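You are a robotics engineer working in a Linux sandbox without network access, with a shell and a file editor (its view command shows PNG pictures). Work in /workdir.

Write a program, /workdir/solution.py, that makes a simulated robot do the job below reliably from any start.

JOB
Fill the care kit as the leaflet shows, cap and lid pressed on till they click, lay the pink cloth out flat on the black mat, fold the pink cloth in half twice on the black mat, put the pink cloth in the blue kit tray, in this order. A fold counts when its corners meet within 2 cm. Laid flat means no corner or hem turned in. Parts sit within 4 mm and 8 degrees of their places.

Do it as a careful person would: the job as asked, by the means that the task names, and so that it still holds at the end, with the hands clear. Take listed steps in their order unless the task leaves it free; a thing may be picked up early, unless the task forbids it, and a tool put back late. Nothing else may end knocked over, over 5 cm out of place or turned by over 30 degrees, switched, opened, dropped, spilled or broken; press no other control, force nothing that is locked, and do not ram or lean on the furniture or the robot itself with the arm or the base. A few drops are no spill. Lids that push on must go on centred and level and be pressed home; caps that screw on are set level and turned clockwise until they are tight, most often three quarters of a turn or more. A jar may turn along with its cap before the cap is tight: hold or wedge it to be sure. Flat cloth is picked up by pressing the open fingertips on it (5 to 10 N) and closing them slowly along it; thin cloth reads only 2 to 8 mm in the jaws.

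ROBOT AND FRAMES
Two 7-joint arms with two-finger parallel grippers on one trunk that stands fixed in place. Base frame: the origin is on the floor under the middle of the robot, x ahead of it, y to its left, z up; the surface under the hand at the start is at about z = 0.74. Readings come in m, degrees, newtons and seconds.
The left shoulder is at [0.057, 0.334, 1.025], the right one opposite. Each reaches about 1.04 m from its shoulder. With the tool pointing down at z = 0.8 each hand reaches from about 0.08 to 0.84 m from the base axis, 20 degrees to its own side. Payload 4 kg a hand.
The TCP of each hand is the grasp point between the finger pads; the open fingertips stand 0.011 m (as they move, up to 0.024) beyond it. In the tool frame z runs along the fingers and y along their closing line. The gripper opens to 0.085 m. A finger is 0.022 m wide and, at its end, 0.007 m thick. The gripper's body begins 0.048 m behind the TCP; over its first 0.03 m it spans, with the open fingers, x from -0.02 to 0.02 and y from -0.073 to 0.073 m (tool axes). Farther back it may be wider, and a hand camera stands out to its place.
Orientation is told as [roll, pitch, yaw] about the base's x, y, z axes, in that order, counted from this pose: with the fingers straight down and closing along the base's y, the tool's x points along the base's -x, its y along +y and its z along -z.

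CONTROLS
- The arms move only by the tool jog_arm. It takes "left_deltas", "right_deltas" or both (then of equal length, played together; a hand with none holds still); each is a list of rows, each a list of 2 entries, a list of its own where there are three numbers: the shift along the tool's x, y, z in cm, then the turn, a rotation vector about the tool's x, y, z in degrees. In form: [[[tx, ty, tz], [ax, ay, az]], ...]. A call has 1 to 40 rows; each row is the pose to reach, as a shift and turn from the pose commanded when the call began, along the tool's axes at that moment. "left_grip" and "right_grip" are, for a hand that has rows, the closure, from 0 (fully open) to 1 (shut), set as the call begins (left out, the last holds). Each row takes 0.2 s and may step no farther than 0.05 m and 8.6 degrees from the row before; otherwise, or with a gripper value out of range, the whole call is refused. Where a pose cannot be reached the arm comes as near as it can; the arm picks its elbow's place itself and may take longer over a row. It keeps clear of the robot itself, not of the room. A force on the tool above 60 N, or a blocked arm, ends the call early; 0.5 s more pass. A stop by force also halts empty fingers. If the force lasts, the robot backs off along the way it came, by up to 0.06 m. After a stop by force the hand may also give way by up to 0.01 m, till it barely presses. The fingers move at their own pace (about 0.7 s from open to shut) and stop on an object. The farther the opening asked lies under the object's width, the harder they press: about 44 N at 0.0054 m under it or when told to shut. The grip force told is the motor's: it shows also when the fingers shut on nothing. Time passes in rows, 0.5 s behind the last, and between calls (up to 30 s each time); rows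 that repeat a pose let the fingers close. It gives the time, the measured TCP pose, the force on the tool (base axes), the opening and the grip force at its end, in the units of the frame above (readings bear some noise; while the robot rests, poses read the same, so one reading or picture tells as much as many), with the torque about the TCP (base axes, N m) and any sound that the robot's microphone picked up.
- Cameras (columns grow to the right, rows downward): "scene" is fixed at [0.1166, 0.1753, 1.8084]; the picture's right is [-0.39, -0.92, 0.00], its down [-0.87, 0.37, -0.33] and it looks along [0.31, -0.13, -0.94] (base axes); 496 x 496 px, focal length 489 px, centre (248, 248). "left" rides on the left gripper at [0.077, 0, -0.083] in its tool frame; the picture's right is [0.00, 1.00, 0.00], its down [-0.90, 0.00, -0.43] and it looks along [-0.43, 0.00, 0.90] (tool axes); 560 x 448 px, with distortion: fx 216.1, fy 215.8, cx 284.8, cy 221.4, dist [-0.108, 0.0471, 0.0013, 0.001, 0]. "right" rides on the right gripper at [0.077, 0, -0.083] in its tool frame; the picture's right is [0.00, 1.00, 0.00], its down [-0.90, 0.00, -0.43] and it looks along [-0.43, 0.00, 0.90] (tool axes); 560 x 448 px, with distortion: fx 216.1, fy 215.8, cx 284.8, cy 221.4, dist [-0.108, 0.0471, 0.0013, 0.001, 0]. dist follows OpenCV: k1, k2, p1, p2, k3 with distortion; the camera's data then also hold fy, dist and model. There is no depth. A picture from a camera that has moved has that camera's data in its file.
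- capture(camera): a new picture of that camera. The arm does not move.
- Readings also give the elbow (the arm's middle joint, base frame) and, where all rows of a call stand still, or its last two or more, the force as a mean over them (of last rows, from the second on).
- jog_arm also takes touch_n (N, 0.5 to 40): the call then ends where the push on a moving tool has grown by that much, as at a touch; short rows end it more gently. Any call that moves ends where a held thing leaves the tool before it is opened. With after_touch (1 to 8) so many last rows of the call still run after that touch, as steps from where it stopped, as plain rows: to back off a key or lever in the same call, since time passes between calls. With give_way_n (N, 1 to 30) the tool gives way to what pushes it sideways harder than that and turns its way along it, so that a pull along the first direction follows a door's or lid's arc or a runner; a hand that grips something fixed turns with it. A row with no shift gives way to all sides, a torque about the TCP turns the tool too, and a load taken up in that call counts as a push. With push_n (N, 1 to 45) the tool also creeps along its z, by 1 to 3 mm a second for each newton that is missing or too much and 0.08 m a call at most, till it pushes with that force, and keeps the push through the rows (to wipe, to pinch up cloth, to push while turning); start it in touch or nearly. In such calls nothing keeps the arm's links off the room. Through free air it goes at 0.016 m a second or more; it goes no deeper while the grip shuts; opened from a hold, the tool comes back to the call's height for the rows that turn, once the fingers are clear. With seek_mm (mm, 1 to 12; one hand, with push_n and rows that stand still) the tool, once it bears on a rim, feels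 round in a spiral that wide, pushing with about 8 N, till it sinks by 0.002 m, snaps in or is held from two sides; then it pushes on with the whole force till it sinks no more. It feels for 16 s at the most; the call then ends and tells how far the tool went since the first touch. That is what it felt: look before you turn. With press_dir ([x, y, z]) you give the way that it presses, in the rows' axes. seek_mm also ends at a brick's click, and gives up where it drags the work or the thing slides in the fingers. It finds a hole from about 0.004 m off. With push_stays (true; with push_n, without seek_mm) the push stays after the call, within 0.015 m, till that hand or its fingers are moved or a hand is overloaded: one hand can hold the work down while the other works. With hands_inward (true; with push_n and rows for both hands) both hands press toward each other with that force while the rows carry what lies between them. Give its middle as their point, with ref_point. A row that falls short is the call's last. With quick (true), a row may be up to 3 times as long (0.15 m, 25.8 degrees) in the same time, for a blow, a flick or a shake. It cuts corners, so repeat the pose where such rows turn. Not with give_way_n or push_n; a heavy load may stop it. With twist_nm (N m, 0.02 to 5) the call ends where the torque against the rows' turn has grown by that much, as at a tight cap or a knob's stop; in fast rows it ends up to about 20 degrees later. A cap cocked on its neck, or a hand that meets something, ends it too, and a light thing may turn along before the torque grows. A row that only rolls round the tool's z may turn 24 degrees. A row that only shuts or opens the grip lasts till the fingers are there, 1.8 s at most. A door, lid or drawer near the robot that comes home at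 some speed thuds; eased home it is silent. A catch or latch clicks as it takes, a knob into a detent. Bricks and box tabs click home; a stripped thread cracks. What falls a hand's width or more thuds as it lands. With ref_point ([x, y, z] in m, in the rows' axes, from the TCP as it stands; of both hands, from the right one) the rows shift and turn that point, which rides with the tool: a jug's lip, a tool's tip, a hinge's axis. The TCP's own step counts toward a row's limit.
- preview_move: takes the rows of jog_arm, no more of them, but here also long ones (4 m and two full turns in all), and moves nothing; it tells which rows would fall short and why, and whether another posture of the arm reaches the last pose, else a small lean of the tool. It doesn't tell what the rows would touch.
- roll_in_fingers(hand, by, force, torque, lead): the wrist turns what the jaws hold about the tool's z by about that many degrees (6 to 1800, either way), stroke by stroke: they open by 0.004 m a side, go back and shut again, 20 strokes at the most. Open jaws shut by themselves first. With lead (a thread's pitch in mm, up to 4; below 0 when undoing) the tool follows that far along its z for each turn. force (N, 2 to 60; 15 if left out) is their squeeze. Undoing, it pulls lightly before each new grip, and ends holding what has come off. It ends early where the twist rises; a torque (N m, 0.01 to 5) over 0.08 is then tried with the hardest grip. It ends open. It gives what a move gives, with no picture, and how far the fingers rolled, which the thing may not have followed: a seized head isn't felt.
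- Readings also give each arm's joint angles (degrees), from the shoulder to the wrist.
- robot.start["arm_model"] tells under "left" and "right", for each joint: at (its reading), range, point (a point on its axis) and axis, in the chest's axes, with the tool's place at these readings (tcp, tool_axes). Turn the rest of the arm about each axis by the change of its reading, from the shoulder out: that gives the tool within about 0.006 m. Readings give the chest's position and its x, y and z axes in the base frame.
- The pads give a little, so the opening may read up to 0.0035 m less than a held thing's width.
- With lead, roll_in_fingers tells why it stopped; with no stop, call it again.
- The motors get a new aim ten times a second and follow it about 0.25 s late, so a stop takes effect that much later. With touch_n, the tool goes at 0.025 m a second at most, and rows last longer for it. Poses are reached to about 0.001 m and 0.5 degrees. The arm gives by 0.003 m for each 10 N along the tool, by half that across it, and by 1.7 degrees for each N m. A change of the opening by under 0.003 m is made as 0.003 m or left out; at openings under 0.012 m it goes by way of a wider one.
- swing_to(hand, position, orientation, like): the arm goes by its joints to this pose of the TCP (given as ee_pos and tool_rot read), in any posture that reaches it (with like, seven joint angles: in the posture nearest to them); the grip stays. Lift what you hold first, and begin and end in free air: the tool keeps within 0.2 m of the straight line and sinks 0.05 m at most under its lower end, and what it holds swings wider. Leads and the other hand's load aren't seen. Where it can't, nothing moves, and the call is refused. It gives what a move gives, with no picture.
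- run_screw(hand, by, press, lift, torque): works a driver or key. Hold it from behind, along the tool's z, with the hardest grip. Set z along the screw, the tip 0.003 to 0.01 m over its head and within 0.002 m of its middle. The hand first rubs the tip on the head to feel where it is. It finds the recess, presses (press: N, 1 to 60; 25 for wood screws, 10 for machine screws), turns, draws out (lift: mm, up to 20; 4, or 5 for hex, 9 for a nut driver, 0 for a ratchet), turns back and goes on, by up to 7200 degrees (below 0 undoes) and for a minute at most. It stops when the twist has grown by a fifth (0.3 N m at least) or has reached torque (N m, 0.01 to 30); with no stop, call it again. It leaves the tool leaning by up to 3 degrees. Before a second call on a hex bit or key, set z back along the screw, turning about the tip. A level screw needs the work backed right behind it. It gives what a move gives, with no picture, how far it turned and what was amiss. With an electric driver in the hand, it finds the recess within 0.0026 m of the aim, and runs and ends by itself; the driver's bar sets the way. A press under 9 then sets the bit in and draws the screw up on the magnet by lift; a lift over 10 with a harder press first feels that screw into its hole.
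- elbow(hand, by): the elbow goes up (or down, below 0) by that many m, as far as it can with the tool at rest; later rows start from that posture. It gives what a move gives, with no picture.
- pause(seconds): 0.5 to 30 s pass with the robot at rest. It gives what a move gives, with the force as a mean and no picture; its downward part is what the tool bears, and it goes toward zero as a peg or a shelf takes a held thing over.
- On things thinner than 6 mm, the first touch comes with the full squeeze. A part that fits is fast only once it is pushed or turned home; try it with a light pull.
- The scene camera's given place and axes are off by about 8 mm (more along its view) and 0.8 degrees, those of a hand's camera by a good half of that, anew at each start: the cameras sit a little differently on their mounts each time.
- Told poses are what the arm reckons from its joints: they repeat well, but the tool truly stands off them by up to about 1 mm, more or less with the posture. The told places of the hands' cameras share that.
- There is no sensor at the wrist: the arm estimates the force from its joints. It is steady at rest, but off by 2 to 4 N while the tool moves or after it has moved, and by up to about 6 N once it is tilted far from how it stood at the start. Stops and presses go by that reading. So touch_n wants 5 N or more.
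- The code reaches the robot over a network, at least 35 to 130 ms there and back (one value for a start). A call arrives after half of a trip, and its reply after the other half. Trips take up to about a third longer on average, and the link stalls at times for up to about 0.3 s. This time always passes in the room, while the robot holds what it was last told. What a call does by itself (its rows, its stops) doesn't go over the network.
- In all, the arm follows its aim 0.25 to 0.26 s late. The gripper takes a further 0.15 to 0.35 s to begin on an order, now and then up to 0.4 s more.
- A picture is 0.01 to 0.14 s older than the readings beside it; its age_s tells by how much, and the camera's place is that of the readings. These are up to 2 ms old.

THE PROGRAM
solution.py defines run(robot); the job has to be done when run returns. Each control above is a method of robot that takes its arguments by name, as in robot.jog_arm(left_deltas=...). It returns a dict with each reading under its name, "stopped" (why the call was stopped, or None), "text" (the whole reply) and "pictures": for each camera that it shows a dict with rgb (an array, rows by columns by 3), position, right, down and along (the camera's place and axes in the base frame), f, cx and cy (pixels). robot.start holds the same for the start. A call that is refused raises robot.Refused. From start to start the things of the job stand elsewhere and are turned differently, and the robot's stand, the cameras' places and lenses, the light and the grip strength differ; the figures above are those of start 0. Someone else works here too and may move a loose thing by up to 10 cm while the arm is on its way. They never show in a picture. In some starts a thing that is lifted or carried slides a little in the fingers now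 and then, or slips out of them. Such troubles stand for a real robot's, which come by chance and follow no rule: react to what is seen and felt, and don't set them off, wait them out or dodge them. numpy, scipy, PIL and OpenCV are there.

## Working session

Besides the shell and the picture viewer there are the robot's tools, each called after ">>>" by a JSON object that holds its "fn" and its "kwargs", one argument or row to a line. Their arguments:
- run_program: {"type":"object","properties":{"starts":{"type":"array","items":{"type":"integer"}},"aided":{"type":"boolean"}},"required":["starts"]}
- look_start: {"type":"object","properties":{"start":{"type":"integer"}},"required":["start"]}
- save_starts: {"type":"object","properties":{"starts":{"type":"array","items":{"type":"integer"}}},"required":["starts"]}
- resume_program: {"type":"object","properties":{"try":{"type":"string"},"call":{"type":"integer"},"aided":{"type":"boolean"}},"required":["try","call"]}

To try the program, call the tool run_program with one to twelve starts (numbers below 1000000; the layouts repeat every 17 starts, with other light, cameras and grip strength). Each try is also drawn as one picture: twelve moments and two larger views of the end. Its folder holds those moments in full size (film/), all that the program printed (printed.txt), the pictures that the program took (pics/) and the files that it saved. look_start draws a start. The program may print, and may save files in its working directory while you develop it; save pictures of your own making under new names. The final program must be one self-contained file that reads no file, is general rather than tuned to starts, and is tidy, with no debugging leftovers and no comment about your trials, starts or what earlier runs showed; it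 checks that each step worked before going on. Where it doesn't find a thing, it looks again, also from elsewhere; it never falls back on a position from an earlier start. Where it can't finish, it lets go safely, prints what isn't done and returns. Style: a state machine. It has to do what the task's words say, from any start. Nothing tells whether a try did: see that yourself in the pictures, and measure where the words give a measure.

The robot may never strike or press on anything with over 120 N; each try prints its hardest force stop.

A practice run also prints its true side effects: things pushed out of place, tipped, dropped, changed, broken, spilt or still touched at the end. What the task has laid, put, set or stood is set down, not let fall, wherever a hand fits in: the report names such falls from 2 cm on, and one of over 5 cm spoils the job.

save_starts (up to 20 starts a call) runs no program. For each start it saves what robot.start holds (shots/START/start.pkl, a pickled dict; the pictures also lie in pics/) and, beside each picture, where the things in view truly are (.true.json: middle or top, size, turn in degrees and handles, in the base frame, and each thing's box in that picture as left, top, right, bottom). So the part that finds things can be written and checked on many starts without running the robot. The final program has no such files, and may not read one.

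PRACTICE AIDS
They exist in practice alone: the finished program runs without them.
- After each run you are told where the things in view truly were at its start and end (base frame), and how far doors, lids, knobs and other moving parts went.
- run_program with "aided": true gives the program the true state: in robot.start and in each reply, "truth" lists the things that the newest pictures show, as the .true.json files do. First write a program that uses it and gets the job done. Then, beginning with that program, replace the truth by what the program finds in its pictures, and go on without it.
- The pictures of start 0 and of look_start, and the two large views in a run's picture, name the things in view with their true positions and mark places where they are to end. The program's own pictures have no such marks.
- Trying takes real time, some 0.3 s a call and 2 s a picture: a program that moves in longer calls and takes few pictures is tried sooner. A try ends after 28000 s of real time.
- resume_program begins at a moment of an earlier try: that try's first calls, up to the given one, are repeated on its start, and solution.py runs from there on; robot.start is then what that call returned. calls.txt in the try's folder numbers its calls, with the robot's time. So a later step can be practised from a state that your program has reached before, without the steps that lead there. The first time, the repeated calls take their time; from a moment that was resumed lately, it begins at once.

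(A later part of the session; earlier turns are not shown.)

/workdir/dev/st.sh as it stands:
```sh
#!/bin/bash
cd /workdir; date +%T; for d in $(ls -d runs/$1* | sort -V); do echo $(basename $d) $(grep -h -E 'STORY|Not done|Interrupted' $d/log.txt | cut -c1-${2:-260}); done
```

>>> {"fn": "run_program", "kwargs": {
  "starts": [1,2,3,5,6,8,11,12],
  "aided": true
}}

```text
start 1: the program ran to its end; ended at 279 s after 133 calls; force stops 0; side effects: none; picture: runs/074_start1/film.png
truly, at the start (base frame, m): blue mist bottle middle [0.64, -0.586, 0.784], turned -158.0 degrees; red dust blower middle [0.722, -0.47, 0.784], turned 14.0 degrees; silver polish tin middle [0.545, -0.452, 0.755], turned -79.0 degrees; brown dropper bottle middle [0.488, -0.604, 0.774], turned -97.0 degrees; green swab tube middle [0.77, -0.336, 0.773], turned 16.0 degrees; yellow port brush middle [0.413, -0.551, 0.77], turned 40.0 degrees; orange pump cap middle [0.761, -0.394, 0.754], turned -22.0 degrees; purple tin lid middle [0.464, -0.476, 0.745], turned 54.0 degrees; pink cloth middle [0.831, 0.167, 0.76], its own corners [[0.852, 0.05, 0.764], [0.859, 0.173, 0.743], [0.851, 0.292, 0.741], [0.747, 0.095, 0.741]], 32% lying open; black mat top [0.582, 0.08, 0.74], turned -90.0 degrees; kit case top [0.622, -0.26, 0.744], turned -90.0 degrees; black loudspeaker middle [0.555, -0.861, 0.756], turned -90.0 degrees; copper backed screen middle [0.597, -0.775, 0.754], turned -90.0 degrees; wide parts rest middle [0.597, -0.725, 0.746], turned -90.0 degrees; pocketed middle frame middle [0.597, -0.675, 0.756], turned -90.0 degrees; blue kit tray middle [0.575, -0.26, 0.752], turned -90.0 degrees
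truly, at the end (base frame, m): blue mist bottle middle [0.64, -0.586, 0.784], turned -158.0 degrees; red dust blower middle [0.722, -0.47, 0.784], turned 14.0 degrees; silver polish tin middle [0.545, -0.452, 0.755], turned -79.0 degrees; brown dropper bottle middle [0.488, -0.604, 0.774], turned -97.0 degrees; green swab tube middle [0.77, -0.336, 0.773], turned 16.0 degrees; yellow port brush middle [0.413, -0.551, 0.77], turned 40.0 degrees; orange pump cap middle [0.761, -0.394, 0.754], turned -22.0 degrees; purple tin lid middle [0.464, -0.476, 0.745], turned 54.0 degrees; pink cloth middle [0.631, -0.242, 0.751], its own corners [[0.604, -0.149, 0.779], [0.605, -0.162, 0.786], [0.539, -0.204, 0.745], [0.552, -0.184, 0.745]], 28% lying open; black mat top [0.582, 0.08, 0.74], turned -90.0 degrees; kit case top [0.622, -0.26, 0.744], turned -90.0 degrees; blue kit tray middle [0.575, -0.26, 0.752], turned -90.0 degrees; care kit leaflet middle [0.917, -0.226, 0.873], turned -86.0 degrees
[ WARN:0@567.711] global loadsave.cpp:1063 imwrite_ Unsupported depth image for selected encoder is fallbacked to CV_8U.
29 S 68 S 77 S 74 S S 98 S 96 P2.1/2.1 J2.1/2.1 49 T-B[-8,4][-3,3] P4.0/2.1 J4.4/2.1 26 all84 REJECTED P2.1 27

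start 2: the program ran to its end; ended at 314 s after 150 calls; force stops 0; side effects: none; picture: runs/074_start2/film.png
truly, at the start (base frame, m): blue mist bottle middle [0.28, -0.267, 0.784], turned -163.0 degrees; red dust blower middle [0.71, -0.289, 0.784], turned 144.0 degrees; silver polish tin middle [0.548, -0.338, 0.755], turned -1.0 degrees; brown dropper bottle middle [0.396, -0.37, 0.774], turned 179.0 degrees; green swab tube middle [0.798, -0.334, 0.773], turned 42.0 degrees; yellow port brush middle [0.572, -0.26, 0.77], turned -81.0 degrees; orange pump cap middle [0.325, -0.25, 0.754], turned 180.0 degrees; purple tin lid middle [0.44, -0.256, 0.745], turned -171.0 degrees; pink cloth middle [0.828, 0.313, 0.758], its own corners [[0.852, 0.198, 0.759], [0.85, 0.307, 0.741], [0.872, 0.452, 0.741], [0.739, 0.273, 0.741]], 33% lying open; black mat top [0.482, 0.23, 0.74], turned -90.0 degrees; kit case top [0.522, -0.11, 0.744], turned -90.0 degrees; blue kit tray middle [0.475, -0.11, 0.752], turned -90.0 degrees; pocketed middle frame middle [0.497, -0.525, 0.756], turned -90.0 degrees; care kit leaflet middle [0.796, -0.019, 0.873], turned -93.0 degrees; wide parts rest middle [0.497, -0.575, 0.746], turned -90.0 degrees
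truly, at the end (base frame, m): blue mist bottle middle [0.28, -0.267, 0.784], turned -163.0 degrees; red dust blower middle [0.71, -0.289, 0.784], turned 144.0 degrees; silver polish tin middle [0.548, -0.338, 0.755], turned -1.0 degrees; brown dropper bottle middle [0.396, -0.37, 0.774], turned 179.0 degrees; green swab tube middle [0.798, -0.334, 0.773], turned 42.0 degrees; yellow port brush middle [0.572, -0.26, 0.77], turned -81.0 degrees; orange pump cap middle [0.325, -0.25, 0.754], turned 180.0 degrees; purple tin lid middle [0.44, -0.256, 0.745], turned -171.0 degrees; pink cloth middle [0.546, -0.103, 0.754], its own corners [[0.485, -0.017, 0.745], [0.492, -0.018, 0.749], [0.496, -0.033, 0.747], [0.437, -0.106, 0.745]], 28% lying open; black mat top [0.482, 0.23, 0.74], turned -90.0 degrees; kit case top [0.522, -0.11, 0.744], turned -90.0 degrees; blue kit tray middle [0.475, -0.11, 0.752], turned -90.0 degrees; pocketed middle frame middle [0.497, -0.525, 0.756], turned -90.0 degrees; wide parts rest middle [0.497, -0.575, 0.746], turned -90.0 degrees; care kit leaflet middle [0.796, -0.019, 0.873], turned -93.0 degrees; copper backed screen middle [0.497, -0.625, 0.754], turned -90.0 degrees
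[ WARN:0@631.144] global loadsave.cpp:1063 imwrite_ Unsupported depth image for selected encoder is fallbacked to CV_8U.
 S 75 S 89 S 95 S S 96 S 96 S 96 S 98 P1.6/2.1 J0.0/2.1 49 T-B[16,11][-2,12] P2.1/0.0 J2.1/0.0 24 all86 REJECTED P2.9 27

start 3: the program ran to its end; ended at 1229 s after 642 calls; force stops 0; side effects: none; picture: runs/074_start3/film.png
truly, at the start (base frame, m): blue mist bottle middle [0.835, -0.209, 0.784], turned 68.0 degrees; red dust blower middle [0.511, -0.242, 0.784], turned 96.0 degrees; silver polish tin middle [0.466, -0.376, 0.755], turned 104.0 degrees; brown dropper bottle middle [0.673, -0.3, 0.774], turned -28.0 degrees; green swab tube middle [0.73, -0.399, 0.773], turned 77.0 degrees; yellow port brush middle [0.748, -0.28, 0.77], turned -160.0 degrees; orange pump cap middle [0.724, -0.223, 0.754], turned -98.0 degrees; purple tin lid middle [0.425, -0.245, 0.745], turned 171.0 degrees; pink cloth middle [0.874, 0.356, 0.759], its own corners [[0.921, 0.249, 0.772], [0.9, 0.357, 0.741], [0.894, 0.495, 0.741], [0.794, 0.322, 0.741]], 32% lying open; black mat top [0.582, 0.28, 0.74], turned -90.0 degrees; kit case top [0.622, -0.06, 0.744], turned -90.0 degrees; blue kit tray middle [0.575, -0.06, 0.752], turned -90.0 degrees; pocketed middle frame middle [0.597, -0.475, 0.756], turned -90.0 degrees; wide parts rest middle [0.597, -0.525, 0.746], turned -90.0 degrees
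truly, at the end (base frame, m): blue mist bottle middle [0.835, -0.209, 0.784], turned 68.0 degrees; red dust blower middle [0.511, -0.242, 0.784], turned 96.0 degrees; silver polish tin middle [0.466, -0.376, 0.755], turned 104.0 degrees; brown dropper bottle middle [0.673, -0.3, 0.774], turned -28.0 degrees; green swab tube middle [0.73, -0.399, 0.773], turned 77.0 degrees; yellow port brush middle [0.748, -0.28, 0.77], turned -160.0 degrees; orange pump cap middle [0.724, -0.223, 0.754], turned -98.0 degrees; purple tin lid middle [0.425, -0.245, 0.745], turned 171.0 degrees; pink cloth middle [0.575, 0.28, 0.742], its own corners [[0.689, 0.122, 0.741], [0.679, 0.392, 0.743], [0.451, 0.448, 0.741], [0.436, 0.166, 0.754]], 88% lying open; black mat top [0.582, 0.28, 0.74], turned -90.0 degrees; kit case top [0.622, -0.06, 0.744], turned -90.0 degrees; pocketed middle frame middle [0.597, -0.475, 0.756], turned -90.0 degrees; care kit leaflet middle [0.931, 0.066, 0.873], turned -87.0 degrees; wide parts rest middle [0.597, -0.525, 0.746], turned -90.0 degrees; copper backed screen middle [0.597, -0.575, 0.754], turned -90.0 degrees; black loudspeaker middle [0.555, -0.661, 0.756], turned -90.0 degrees
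 S 99 S 97 S 97 S 99 S 100 P2.0/1.5 92 S S 87 S 88 S 86 S 87 S 86 P4.5/2.0 85 S S S 91 S S S S 90 S S 90 S S 90 P3.5/2.0

start 5: the program ran to its end; ended at 251 s after 119 calls; force stops 0; side effects: none; picture: runs/074_start5/film.png
truly, at the start (base frame, m): blue mist bottle middle [0.727, -0.454, 0.784], turned -19.0 degrees; red dust blower middle [0.468, -0.354, 0.784], turned -44.0 degrees; silver polish tin middle [0.542, -0.328, 0.755], turned -11.0 degrees; brown dropper bottle middle [0.399, -0.375, 0.774], turned -124.0 degrees; green swab tube middle [0.391, -0.247, 0.773], turned 63.0 degrees; yellow port brush middle [0.618, -0.354, 0.77], turned 141.0 degrees; orange pump cap middle [0.694, -0.357, 0.754], turned 152.0 degrees; purple tin lid middle [0.505, -0.423, 0.745], turned -92.0 degrees; pink cloth middle [0.906, 0.298, 0.762], its own corners [[0.977, 0.191, 0.763], [0.917, 0.277, 0.741], [0.922, 0.397, 0.746], [0.844, 0.214, 0.741]], 29% lying open; black mat top [0.582, 0.18, 0.74], turned -90.0 degrees; kit case top [0.622, -0.16, 0.744], turned -90.0 degrees; blue kit tray middle [0.575, -0.16, 0.752], turned -90.0 degrees; care kit leaflet middle [0.902, -0.095, 0.873], turned -93.0 degrees
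truly, at the end (base frame, m): blue mist bottle middle [0.727, -0.454, 0.784], turned -19.0 degrees; red dust blower middle [0.468, -0.354, 0.784], turned -44.0 degrees; silver polish tin middle [0.542, -0.328, 0.755], turned -11.0 degrees; brown dropper bottle middle [0.399, -0.375, 0.774], turned -124.0 degrees; green swab tube middle [0.391, -0.247, 0.773], turned 63.0 degrees; yellow port brush middle [0.618, -0.354, 0.77], turned 141.0 degrees; orange pump cap middle [0.694, -0.357, 0.754], turned 152.0 degrees; purple tin lid middle [0.505, -0.423, 0.745], turned -92.0 degrees; pink cloth middle [0.644, -0.109, 0.757], its own corners [[0.657, 0.013, 0.741], [0.619, -0.009, 0.741], [0.54, -0.129, 0.745], [0.568, -0.09, 0.746]], 34% lying open; black mat top [0.582, 0.18, 0.74], turned -90.0 degrees; kit case top [0.622, -0.16, 0.744], turned -90.0 degrees; blue kit tray middle [0.575, -0.16, 0.752], turned -90.0 degrees; care kit leaflet middle [0.902, -0.095, 0.873], turned -93.0 degrees; pocketed middle frame middle [0.597, -0.575, 0.756], turned -90.0 degrees; wide parts rest middle [0.597, -0.625, 0.746], turned -90.0 degrees; copper backed screen middle [0.597, -0.675, 0.754], turned -90.0 degrees
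[ WARN:0@490.890] global loadsave.cpp:1063 imwrite_ Unsupported depth image for selected encoder is fallbacked to CV_8U.
29 S 74 S 78 S 75 S 98 S 98 P2.6/1.9 J2.6/1.9 49 T-B[1,8][-28,8] P1.9/1.9 J1.9/1.9 32 all135 REJECTED P1.9 32

start 6: the program ran to its end; ended at 251 s after 119 calls; force stops 0; side effects: none; picture: runs/074_start6/film.png
truly, at the start (base frame, m): blue mist bottle middle [0.586, -0.287, 0.784], turned 28.0 degrees; red dust blower middle [0.652, -0.44, 0.784], turned -96.0 degrees; silver polish tin middle [0.735, -0.428, 0.755], turned 74.0 degrees; brown dropper bottle middle [0.643, -0.256, 0.774], turned -45.0 degrees; green swab tube middle [0.421, -0.387, 0.773], turned 37.0 degrees; yellow port brush middle [0.515, -0.356, 0.77], turned 163.0 degrees; orange pump cap middle [0.465, -0.431, 0.754], turned -83.0 degrees; purple tin lid middle [0.457, -0.255, 0.745], turned 7.0 degrees; pink cloth middle [0.96, 0.333, 0.761], its own corners [[1.028, 0.234, 0.753], [0.98, 0.332, 0.74], [0.984, 0.478, 0.742], [0.868, 0.281, 0.741]], 32% lying open; black mat top [0.582, 0.23, 0.74], turned -90.0 degrees; kit case top [0.622, -0.11, 0.744], turned -90.0 degrees; pocketed middle frame middle [0.597, -0.525, 0.756], turned -90.0 degrees; blue kit tray middle [0.575, -0.11, 0.752], turned -90.0 degrees; wide parts rest middle [0.597, -0.575, 0.746], turned -90.0 degrees; copper backed screen middle [0.597, -0.625, 0.754], turned -90.0 degrees; care kit leaflet middle [0.884, -0.18, 0.873], turned -93.0 degrees
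truly, at the end (base frame, m): blue mist bottle middle [0.586, -0.287, 0.784], turned 28.0 degrees; red dust blower middle [0.652, -0.44, 0.784], turned -96.0 degrees; silver polish tin middle [0.735, -0.428, 0.755], turned 74.0 degrees; brown dropper bottle middle [0.643, -0.256, 0.774], turned -45.0 degrees; green swab tube middle [0.421, -0.387, 0.773], turned 37.0 degrees; yellow port brush middle [0.515, -0.356, 0.77], turned 163.0 degrees; orange pump cap middle [0.465, -0.431, 0.754], turned -83.0 degrees; purple tin lid middle [0.457, -0.255, 0.745], turned 7.0 degrees; pink cloth middle [0.624, -0.088, 0.75], its own corners [[0.567, -0.011, 0.769], [0.578, -0.009, 0.771], [0.557, -0.04, 0.749], [0.563, -0.013, 0.759]], 28% lying open; black mat top [0.582, 0.23, 0.74], turned -90.0 degrees; kit case top [0.622, -0.11, 0.744], turned -90.0 degrees; blue kit tray middle [0.575, -0.11, 0.752], turned -90.0 degrees; pocketed middle frame middle [0.597, -0.525, 0.756], turned -90.0 degrees; care kit leaflet middle [0.884, -0.18, 0.873], turned -93.0 degrees; wide parts rest middle [0.597, -0.575, 0.746], turned -90.0 degrees; copper backed screen middle [0.597, -0.625, 0.754], turned -90.0 degrees
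[ WARN:0@474.928] global loadsave.cpp:1063 imwrite_ Unsupported depth image for selected encoder is fallbacked to CV_8U.
32 S 80 S 96 S 96 S 97 S 97 P2.3/1.9 J2.3/1.9 49 T-B[-2,-1][-1,-7] P1.9/4.2 J1.9/3.0 25 all22 P1.9 26 all43

start 8: the program ran to its end; ended at 248 s after 117 calls; force stops 0; side effects: none; picture: runs/074_start8/film.png
truly, at the start (base frame, m): blue mist bottle middle [0.402, -0.414, 0.784], turned -170.0 degrees; red dust blower middle [0.828, -0.475, 0.784], turned -179.0 degrees; silver polish tin middle [0.51, -0.429, 0.755], turned 70.0 degrees; brown dropper bottle middle [0.593, -0.489, 0.774], turned 94.0 degrees; green swab tube middle [0.481, -0.512, 0.773], turned 101.0 degrees; yellow port brush middle [0.425, -0.539, 0.77], turned 131.0 degrees; orange pump cap middle [0.721, -0.572, 0.754], turned -76.0 degrees; purple tin lid middle [0.675, -0.474, 0.745], turned -156.0 degrees; pink cloth middle [0.903, 0.204, 0.759], its own corners [[0.99, 0.128, 0.76], [0.929, 0.209, 0.743], [0.917, 0.306, 0.762], [0.836, 0.125, 0.741]], 28% lying open; black mat top [0.582, 0.08, 0.74], turned -90.0 degrees; kit case top [0.622, -0.26, 0.744], turned -90.0 degrees; blue kit tray middle [0.575, -0.26, 0.752], turned -90.0 degrees; pocketed middle frame middle [0.597, -0.675, 0.756], turned -90.0 degrees
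truly, at the end (base frame, m): blue mist bottle middle [0.402, -0.414, 0.784], turned -170.0 degrees; red dust blower middle [0.828, -0.475, 0.784], turned -179.0 degrees; silver polish tin middle [0.51, -0.429, 0.755], turned 70.0 degrees; brown dropper bottle middle [0.593, -0.489, 0.774], turned 94.0 degrees; green swab tube middle [0.481, -0.512, 0.773], turned 101.0 degrees; yellow port brush middle [0.425, -0.539, 0.77], turned 131.0 degrees; orange pump cap middle [0.721, -0.572, 0.754], turned -76.0 degrees; purple tin lid middle [0.675, -0.474, 0.745], turned -156.0 degrees; pink cloth middle [0.622, -0.254, 0.748], its own corners [[0.559, -0.18, 0.746], [0.554, -0.184, 0.746], [0.534, -0.208, 0.745], [0.557, -0.18, 0.745]], 27% lying open; black mat top [0.582, 0.08, 0.74], turned -90.0 degrees; kit case top [0.622, -0.26, 0.744], turned -90.0 degrees; blue kit tray middle [0.575, -0.26, 0.752], turned -90.0 degrees; care kit leaflet middle [0.93, -0.197, 0.873], turned -84.0 degrees
[ WARN:0@472.567] global loadsave.cpp:1063 imwrite_ Unsupported depth image for selected encoder is fallbacked to CV_8U.
26 S 71 S 92 S 96 S 96 S 96 P2.4/2.0 J2.4/2.0 48 T-B[-1,-7][-1,-4] P8.4/2.8 J8.8/2.8 26 all19 P6.8 25 all38

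start 11: the program ran to its end; ended at 279 s after 133 calls; force stops 0; side effects: none; picture: runs/074_start11/film.png
truly, at the start (base frame, m): blue mist bottle middle [0.368, -0.262, 0.784], turned -133.0 degrees; red dust blower middle [0.824, -0.315, 0.784], turned 137.0 degrees; silver polish tin middle [0.478, -0.391, 0.755], turned -115.0 degrees; brown dropper bottle middle [0.466, -0.25, 0.774], turned -156.0 degrees; green swab tube middle [0.539, -0.226, 0.773], turned 137.0 degrees; yellow port brush middle [0.374, -0.356, 0.77], turned 154.0 degrees; orange pump cap middle [0.637, -0.395, 0.754], turned 55.0 degrees; purple tin lid middle [0.616, -0.251, 0.745], turned -87.0 degrees; pink cloth middle [0.857, 0.332, 0.757], its own corners [[0.944, 0.227, 0.744], [0.908, 0.349, 0.743], [0.921, 0.439, 0.741], [0.73, 0.319, 0.741]], 37% lying open; black mat top [0.532, 0.28, 0.74], turned -90.0 degrees; kit case top [0.572, -0.06, 0.744], turned -90.0 degrees; blue kit tray middle [0.525, -0.06, 0.752], turned -90.0 degrees; care kit leaflet middle [0.862, 0.058, 0.873], turned -82.0 degrees
truly, at the end (base frame, m): blue mist bottle middle [0.368, -0.262, 0.784], turned -133.0 degrees; red dust blower middle [0.824, -0.315, 0.784], turned 137.0 degrees; silver polish tin middle [0.478, -0.391, 0.755], turned -115.0 degrees; brown dropper bottle middle [0.466, -0.25, 0.774], turned -156.0 degrees; green swab tube middle [0.539, -0.226, 0.773], turned 137.0 degrees; yellow port brush middle [0.374, -0.356, 0.77], turned 154.0 degrees; orange pump cap middle [0.637, -0.395, 0.754], turned 55.0 degrees; purple tin lid middle [0.616, -0.251, 0.745], turned -87.0 degrees; pink cloth middle [0.591, -0.026, 0.755], its own corners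 [[0.607, 0.098, 0.741], [0.54, 0.043, 0.769], [0.483, -0.013, 0.745], [0.495, 0.024, 0.745]], 35% lying open; black mat top [0.532, 0.28, 0.74], turned -90.0 degrees; kit case top [0.572, -0.06, 0.744], turned -90.0 degrees; blue kit tray middle [0.525, -0.06, 0.752], turned -90.0 degrees; pocketed middle frame middle [0.547, -0.475, 0.756], turned -90.0 degrees; wide parts rest middle [0.547, -0.525, 0.746], turned -90.0 degrees; copper backed screen middle [0.547, -0.575, 0.754], turned -90.0 degrees; care kit leaflet middle [0.862, 0.058, 0.873], turned -82.0 degrees
[ WARN:0@558.155] global loadsave.cpp:1063 imwrite_ Unsupported depth image for selected encoder is fallbacked to CV_8U.
33 S 75 S 89 S 88 S 93 S 91 S 95 S 97 P2.3/2.3 J2.3/2.3 49 T-B[0,4][-1,4] P2.1/2.3 J2.1/2.3 31 all127 REJECTED P2.1 34

start 12: the program ran to its end; ended at 214 s after 108 calls; force stops 0; side effects: none; picture: runs/074_start12/film.png
truly, at the start (base frame, m): blue mist bottle middle [0.566, -0.272, 0.784], turned -126.0 degrees; red dust blower middle [0.46, -0.328, 0.784], turned 35.0 degrees; silver polish tin middle [0.444, -0.408, 0.755], turned 92.0 degrees; brown dropper bottle middle [0.299, -0.151, 0.774], turned -7.0 degrees; green swab tube middle [0.317, -0.41, 0.773], turned -74.0 degrees; yellow port brush middle [0.734, -0.315, 0.77], turned -111.0 degrees; orange pump cap middle [0.662, -0.205, 0.754], turned -152.0 degrees; purple tin lid middle [0.599, -0.349, 0.745], turned -19.0 degrees; pink cloth middle [0.851, 0.3, 0.76], its own corners [[0.894, 0.207, 0.777], [0.865, 0.294, 0.741], [0.86, 0.417, 0.741], [0.784, 0.211, 0.741]], 31% lying open; black mat top [0.482, 0.23, 0.74], turned -90.0 degrees; kit case top [0.522, -0.11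, 0.744], turned -90.0 degrees; blue kit tray middle [0.475, -0.11, 0.752], turned -90.0 degrees; care kit leaflet middle [0.809, -0.058, 0.873], turned -93.0 degrees; pocketed middle frame middle [0.497, -0.525, 0.756], turned -90.0 degrees
truly, at the end (base frame, m): blue mist bottle middle [0.566, -0.272, 0.784], turned -126.0 degrees; red dust blower middle [0.46, -0.328, 0.784], turned 35.0 degrees; silver polish tin middle [0.444, -0.408, 0.755], turned 92.0 degrees; brown dropper bottle middle [0.299, -0.151, 0.774], turned -7.0 degrees; green swab tube middle [0.317, -0.41, 0.773], turned -74.0 degrees; yellow port brush middle [0.734, -0.315, 0.77], turned -111.0 degrees; orange pump cap middle [0.662, -0.205, 0.754], turned -152.0 degrees; purple tin lid middle [0.599, -0.349, 0.745], turned -19.0 degrees; pink cloth middle [0.506, -0.01, 0.752], its own corners [[0.399, -0.083, 0.776], [0.444, 0.124, 0.741], [0.451, 0.113, 0.742], [0.451, -0.165, 0.745]], 49% lying open; black mat top [0.482, 0.23, 0.74], turned -90.0 degrees; kit case top [0.522, -0.11, 0.744], turned -90.0 degrees; blue kit tray middle [0.475, -0.11, 0.752], turned -90.0 degrees; pocketed middle frame middle [0.497, -0.525, 0.756], turned -90.0 degrees; wide parts rest middle [0.497, -0.575, 0.746], turned -90.0 degrees; copper backed screen middle [0.497, -0.625, 0.754], turned -90.0 degrees; care kit leaflet middle [0.809, -0.058, 0.873], turned -93.0 degrees
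[ WARN:0@414.397] global loadsave.cpp:1063 imwrite_ Unsupported depth image for selected encoder is fallbacked to CV_8U.
31 S 72 S 87 S 92 S 97 P1.7/1.7 J1.7/1.7 47 T-B[24,16][-4,15] P2.1/0.0 42 all275 REJECTED P1.7 45
```

```bash
cd /workdir && dev/st.sh 074 700; python3 - <<'E'
import glob,re,cv2,numpy as np
L=[]
for s in (1,2,5,6,8,11,12):
    fs=sorted(glob.glob(f'/workdir/runs/074_start{s}/dbg_*.png'),key=lambda f:int(re.findall(r'\d+',f)[-1]))[-4:]
    col=[cv2.resize(cv2.imread(f),(280,280),interpolation=cv2.INTER_AREA) for f in fs]
    col=np.vstack(col); cv2.putText(col,f's{s}',(4,14),0,.5,(0,255,255),1,cv2.LINE_AA); L.append(col)
cv2.imwrite('/workdir/v/m.png',np.hstack(L))
E
```

```text
05:32:25
074_start1 STORY 29 S 68 S 77 S 74 S S 98 S 96 P2.1/2.1 J2.1/2.1 49 T-B[-8,4][-3,3] P4.0/2.1 J4.4/2.1 26 all84 REJECTED P2.1 27
074_start2 STORY 32 S 75 S 89 S 95 S S 96 S 96 S 96 S 98 P1.6/2.1 J0.0/2.1 49 T-B[16,11][-2,12] P2.1/0.0 J2.1/0.0 24 all86 REJECTED P2.9 27
074_start3 Interrupted: the hand fell short Interrupted: the hand fell short Interrupted: the hand fell short Interrupted: the hand fell short Interrupted: the hand fell short Interrupted: the hand fell short Interrupted: the hand fell short Interrupted: the hand fell short Interrupted: the hand fell short Interrupted: the hand fell short Not done: too many tries: look at the cloth STORY 31 S 54 S 64 S 72 S 83 S 91 S 91 S 92 S 98 S 96 S 96 S 96 S 95 S 95 S 95 S S 99 S 96 S 95 S 95 95 95 S 98 98 S 96 S 96 96 S 96 S 95 95 S 90 S 97 S 95 S 99 S 100 S 99 S 99 S 97 S 97 S 99 S 100 P2.0/1.5 92 S S 87 S 88 S 86 S 87 S 86 P4.5/2.0 85 S S S 91 S S S S 90 S S 90 S S 90 P3.5/2.0
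074_start5 STORY 29 S 74 S 78 S 75 S 98 S 98 P2.6/1.9 J2.6/1.9 49 T-B[1,8][-28,8] P1.9/1.9 J1.9/1.9 32 all135 REJECTED P1.9 32
074_start6 STORY 32 S 80 S 96 S 96 S 97 S 97 P2.3/1.9 J2.3/1.9 49 T-B[-2,-1][-1,-7] P1.9/4.2 J1.9/3.0 25 all22 P1.9 26 all43
074_start8 STORY 26 S 71 S 92 S 96 S 96 S 96 P2.4/2.0 J2.4/2.0 48 T-B[-1,-7][-1,-4] P8.4/2.8 J8.8/2.8 26 all19 P6.8 25 all38
074_start11 STORY 33 S 75 S 89 S 88 S 93 S 91 S 95 S 97 P2.3/2.3 J2.3/2.3 49 T-B[0,4][-1,4] P2.1/2.3 J2.1/2.3 31 all127 REJECTED P2.1 34
074_start12 Interrupted: stopped in row 3 (right hand): the held thing left the tool; the commanded pose is now the measured one STORY 31 S 72 S 87 S 92 S 97 P1.7/1.7 J1.7/1.7 47 T-B[24,16][-4,15] P2.1/0.0 42 all275 REJECTED P1.7 45
```

View /workdir/v/m.png

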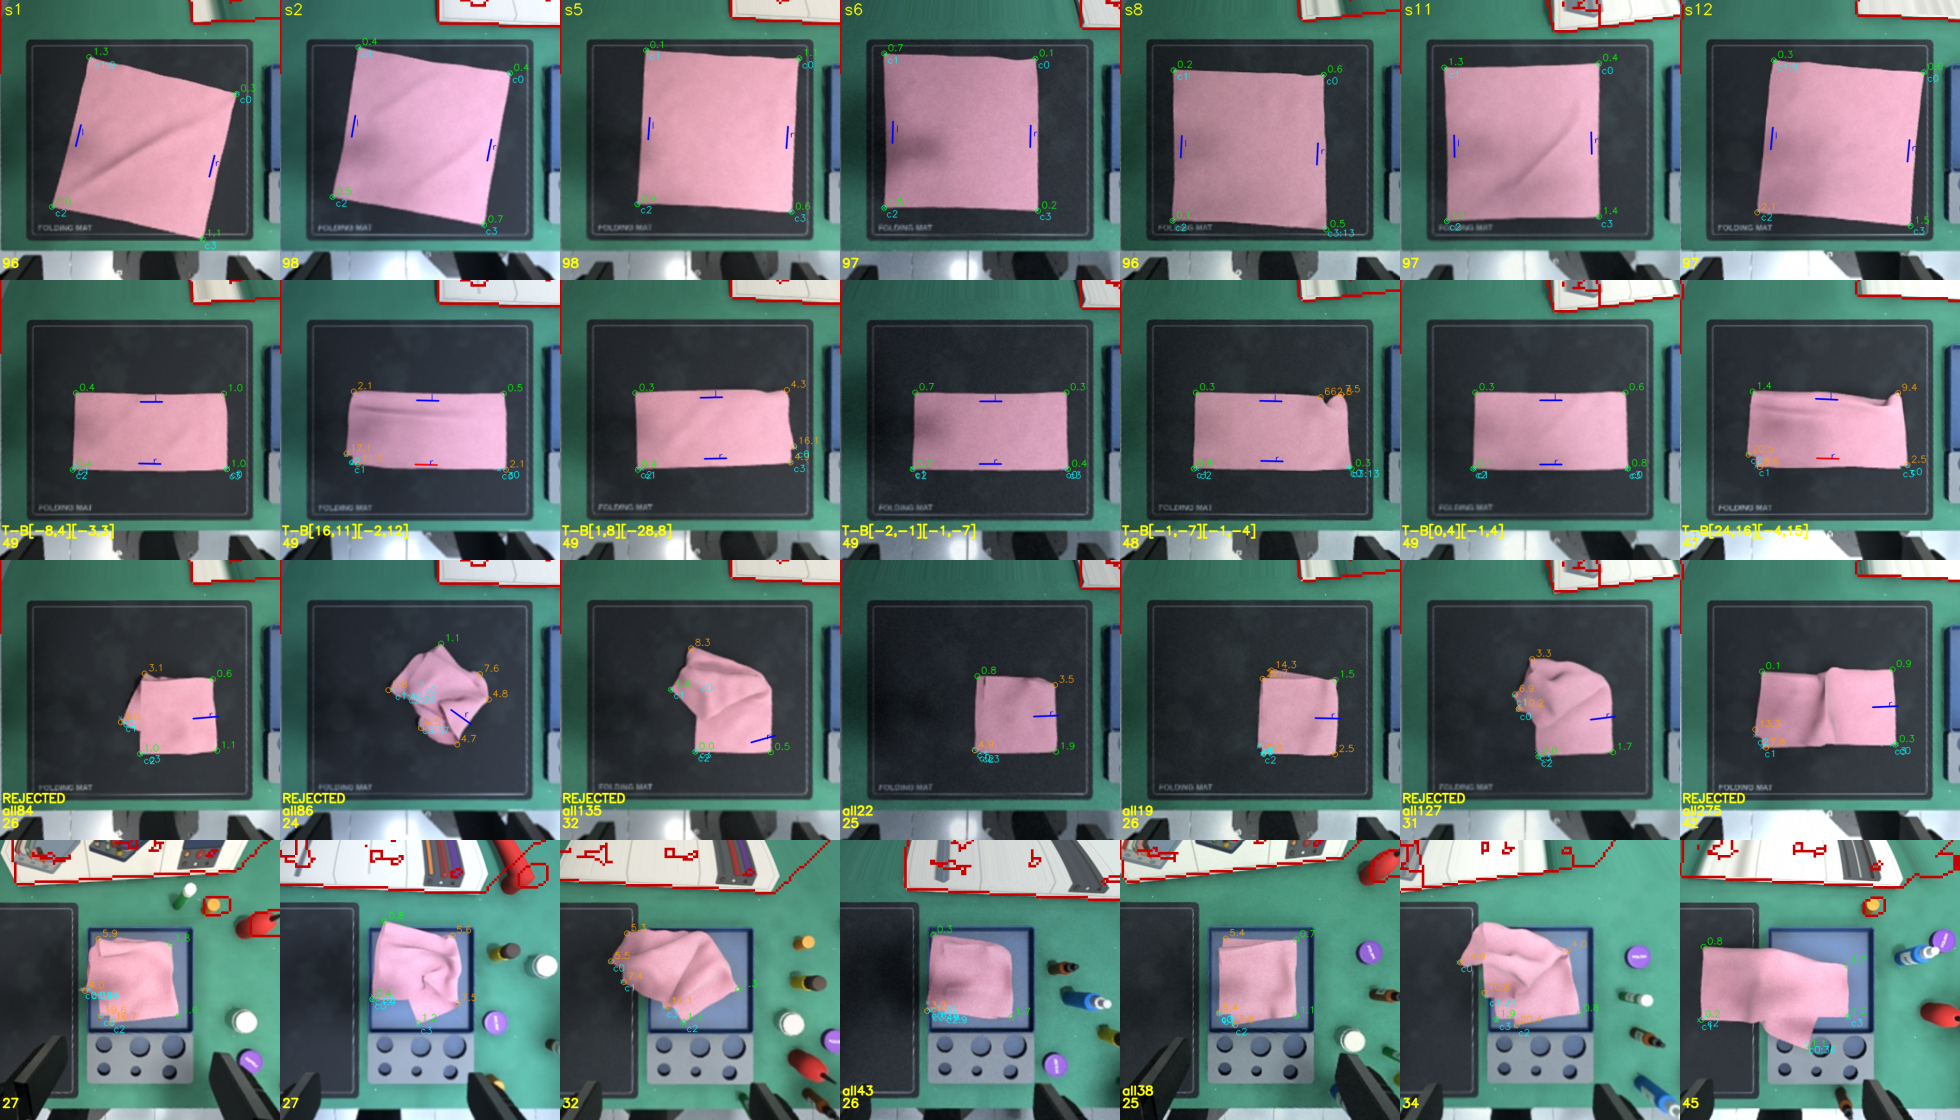

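```bash
cd /workdir; for s in 5 12; do echo == $s; awk '/STATE fold_once/{f=1} /STATE fold_twice/{f=0} f' runs/074_start$s/log.txt | cut -c1-230 | sed 's/stopped.*//' | awk 'NR<4 || NR>18' | head -34; done
```

```text
== 5
STATE fold_once t=127.9 wall=313
  #60 t=133.1 {'left_grip': 0.51} l [602.2, 278.3, 832.3] [0.0, -0.2, 86.2] F=[-1.7, -0.4, 0.2] w=42.2/0.1 
      cloth [[157, -192, 6], [174, 103, 4], [-123, 120, 1], [-139, -177, 1]] 1.0
      cloth [[135, -196, 4], [162, 100, 4], [-108, 122, 1], [-125, -177, 1]] 0.92
  #69 t=148.2 {'left_grip': 1.0, 'right_grip': 1.0} l [603.4, 278.5, 765.3] [-0.2, 0.0, 86.3] F=[-0.2, 0.7, 4.2] w=2.6/3.3 r [585.9, 13.6, 765.1] [0.5, 0.3, -93.4] F=[-0.9, 1.5, 3.0] w=1.9/5.5 
      cloth [[126, -196, 4], [154, 100, 4], [-106, 121, 1], [-124, -177, 1]] 0.89
  #70 t=149.2 {'left_grip': 1.0, 'right_grip': 1.0} l [602.4, 278.4, 767.3] [0.0, 0.0, 86.3] F=[0.3, -1.2, -1.2] w=2.6/3.9 r [585.7, 12.5, 767.1] [0.3, 0.2, -93.5] F=[-0.1, 1.2, 0.3] w=1.9/6.2 
      cloth [[126, -196, 5], [152, 100, 4], [-106, 121, 1], [-125, -177, 1]] 0.89
    pinch [('left', [-94.0, 0.0, 0.0], 0, 0.0026), ('right', [86.0, 0.0, 0.0], 0, 0.0019)]
  #71 t=150.9 {} l [602.2, 278.7, 804.0] [0.0, 0.0, 86.3] F=[-0.7, -1.7, -0.6] w=2.6/4.1 r [585.4, 13.1, 804.7] [0.3, 0.2, -93.5] F=[0.2, 1.5, -1.6] w=1.9/6.0 
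      cloth [[118, -195, 4], [142, 99, 4], [-95, 118, 1], [-114, -178, 1]] 0.81
  #72 t=154.9 {} l [427.6, 293.4, 929.2] [-0.3, -0.1, 90.0] F=[-0.5, -0.8, -0.6] w=2.6/4.1 r [427.8, 27.6, 929.3] [0.0, -0.3, -90.1] F=[1.4, 1.4, 0.2] w=1.9/5.5 
      cloth [[-134, -176, 50], [-135, 119, 37], [-142, 124, 35], [-153, -169, 35]] 0.14
  #73 t=159.3 {} l [615.5, 293.2, 770.1] [0.0, -0.1, 90.0] F=[-1.3, -1.2, 0.9] w=2.6/4.0 r [615.2, 27.8, 770.3] [-0.2, -0.2, -90.1] F=[-0.8, 0.6, 0.0] w=1.9/6.1 
      cloth [[-63, -182, 1], [-95, 115, 1], [-95, 125, 1], [-94, -172, 1]] 0.49
  #74 t=160.9 {'left_grip': 0.65, 'right_grip': 0.65} l [615.5, 293.4, 770.3] [0.0, -0.1, 90.0] F=[-1.0, -0.6, 1.2] w=30.4/0.1 r [615.9, 27.8, 770.2] [-0.1, 0.1, -90.1] F=[0.7, 0.3, 0.1] w=30.1/0.0 
      cloth [[-61, -183, 1], [-94, 114, 1], [-94, 123, 1], [-93, -173, 1]] 0.51
  #75 t=162.5 {} l [640.8, 293.4, 770.2] [0.0, -0.1, 90.0] F=[-1.0, 0.6, 0.3] w=30.4/0.0 r [640.7, 27.6, 770.0] [-0.1, 0.1, -90.1] F=[0.1, -0.5, 0.1] w=30.1/0.2 
      cloth [[-54, -184, 1], [-95, 112, 1], [-94, 120, 1], [-82, -176, 1]] 0.5
  #76 t=164.1 {} l [641.0, 294.0, 825.8] [-0.1, -0.1, 90.0] F=[-1.6, 0.3, -0.2] w=30.4/0.2 r [640.6, 28.1, 825.7] [-0.1, 0.1, -90.1] F=[1.0, -0.2, -1.6] w=30.1/0.0 
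      cloth [[-54, -184, 1], [-95, 112, 1], [-94, 120, 1], [-82, -176, 1]] 0.5
  #77 t=167.9 {} r [400.4, -400.5, 1050.7] [-0.1, 20.0, -160.1] F=[0.4, 1.3, -1.0] w=30.1/0.2 
      cloth [[-54, -184, 1], [-95, 112, 1], [-94, 120, 1], [-82, -176, 1]] 0.5
    trail {'left': 0.0026, 'right': 0.0019}
STATE inspect t=167.9 wall=465
  #78 t=171.7 {'left_grip': 0.0} l [516.5, 181.2, 1067.2] [0.1, 7.9, -180.0] F=[-0.7, -0.3, 0.0] w=85.1/0.1 
      cloth [[-54, -184, 1], [-95, 112, 1], [-94, 120, 1], [-82, -176, 1]] 0.5
  #79 capture left
  NOTE 49
    open 0.5
  NOTE T-B[1,8][-28,8]
    cloth_shape (0.0432, [([-82, -175], 101, 4.9), ([-51, -182], 162, 16.1), ([58, -168], 90, 4.3), ([52, 125], 92, 0.3), ([-96, 120], 88, 0.4)])
    is_rectangle (True, [149, 304], 0.97)
== 12
STATE fold_once t=105.1 wall=243
  #51 t=109.7 {'left_grip': 0.51} l [484.0, 323.2, 833.3] [-0.1, 0.2, -95.1] F=[-0.9, -0.4, -2.0] w=41.6/0.0 
      cloth [[131, -202, 1], [153, 88, 9], [-137, 119, 1], [-164, -175, 1]] 1.0
      cloth [[111, -204, 1], [139, 87, 13], [-115, 123, 1], [-153, -171, 1]] 0.91
  #60 t=124.4 {'left_grip': 1.0, 'right_grip': 1.0} l [484.7, 321.4, 765.3] [0.2, 0.0, -95.4] F=[0.1, -2.5, 3.5] w=1.7/40.9 r [461.5, 60.6, 765.1] [0.3, 0.3, -95.0] F=[-0.2, 1.1, 1.6] w=1.7/40.9 
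      cloth [[104, -206, 1], [138, 84, 13], [-97, 128, 1], [-150, -163, 1]] 0.87
  #61 t=125.3 {'left_grip': 1.0, 'right_grip': 1.0} l [484.0, 321.5, 768.8] [0.1, 0.0, -95.4] F=[-0.5, -3.2, -0.6] w=1.7/40.3 r [461.4, 59.6, 768.4] [0.2, 0.3, -95.0] F=[-0.4, 3.0, -1.5] w=1.7/40.8 
      cloth [[102, -204, 1], [136, 85, 8], [-96, 128, 1], [-150, -163, 1]] 0.86
    pinch [('left', [85.0, 0.0, 0.0], 0, 0.0017), ('right', [85.0, 0.0, 0.0], 0, 0.0017)]
  #62 t=126.9 {} l [484.0, 321.5, 805.5] [0.1, 0.1, -95.4] F=[-1.0, -2.6, -1.7] w=1.7/40.6 r [461.0, 60.1, 804.4] [0.1, 0.2, -95.0] F=[1.3, 0.9, -3.2] w=1.7/40.9 
      cloth [[93, -203, 1], [130, 85, 9], [-96, 124, 1], [-140, -168, 1]] 0.8
  #63 t=130.7 {} l [328.2, 340.4, 930.4] [0.2, 0.1, -90.1] F=[0.7, -0.2, -0.2] w=1.7/41.1 r [329.5, 78.3, 930.0] [0.2, 0.1, -90.1] F=[0.5, 0.1, 0.2] w=1.7/40.7 
      cloth [[-126, -170, 39], [-127, 111, 28], [-159, 130, 45], [-140, -161, 37]] 0.15
  #64 t=135.0 {} l [515.4, 340.8, 772.6] [0.0, 0.1, -90.1] F=[-2.2, -2.1, 4.2] w=1.7/40.8 r [516.5, 78.4, 770.9] [0.2, 0.1, -90.1] F=[-0.6, 0.6, 1.7] w=1.7/40.4 
      cloth [[-92, -168, 1], [-99, 116, 1], [-73, 134, 1], [-95, -160, 1]] 0.46
  #65 t=137.4 {'left_grip': 0.65, 'right_grip': 0.65} l [515.2, 340.6, 773.6] [-0.1, 0.0, -90.1] F=[-0.8, -0.6, -0.5] w=30.4/0.0 r [516.3, 78.2, 770.1] [0.1, 0.1, -90.1] F=[0.0, -0.7, 1.2] w=29.6/0.1 
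      cloth [[-89, -168, 1], [-99, 116, 1], [-74, 135, 1], [-93, -159, 1]] 0.48
  #66 t=139.0 {} l [540.6, 342.0, 770.2] [-0.1, 0.0, -90.1] F=[-2.1, -0.2, -0.7] w=30.4/0.2 r [541.6, 77.7, 770.6] [0.1, 0.1, -90.1] F=[-2.8, 0.2, 0.0] w=29.6/0.0 
      cloth [[-87, -170, 1], [-90, 123, 1], [-66, 139, 1], [-92, -155, 1]] 0.51
  #67 t=140.6 {} l [540.9, 340.7, 827.8] [-0.1, 0.0, -90.1] F=[-0.7, -1.2, -1.7] w=30.4/0.1 r [541.6, 78.4, 826.0] [0.2, 0.1, -90.1] F=[-1.7, 1.4, -1.2] w=29.6/0.0 
      cloth [[-88, -170, 1], [-90, 123, 1], [-66, 139, 1], [-92, -155, 1]] 0.51
  #68 t=144.4 {} r [400.7, -400.2, 1051.1] [-0.1, 19.9, -160.2] F=[-0.5, 2.4, -0.2] w=29.6/0.1 
      cloth [[-88, -170, 1], [-90, 123, 1], [-66, 139, 1], [-92, -155, 1]] 0.51
    trail {'left': 0.0017, 'right': 0.0017}
STATE inspect t=144.4 wall=388
  #69 t=148.2 {'left_grip': 0.0} l [416.4, 228.1, 1067.7] [0.1, 8.0, -179.8] F=[0.5, -1.6, -1.0] w=85.3/0.0 
      cloth [[-88, -170, 1], [-90, 123, 1], [-66, 139, 1], [-92, -155, 1]] 0.51
  #70 capture left
  NOTE 47
    open 0.51
  NOTE T-B[24,16][-4,15]
    cloth_shape (0.0421, [([-87, -169], 102, 2.5), ([52, -151], 62, 9.4), ([55, 130], 102, 1.4), ([-67, 138], 148, 20.5), ([-91, 116], 125, 8.6)])
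    is_rectangle (True, [148, 309], 0.95)
```

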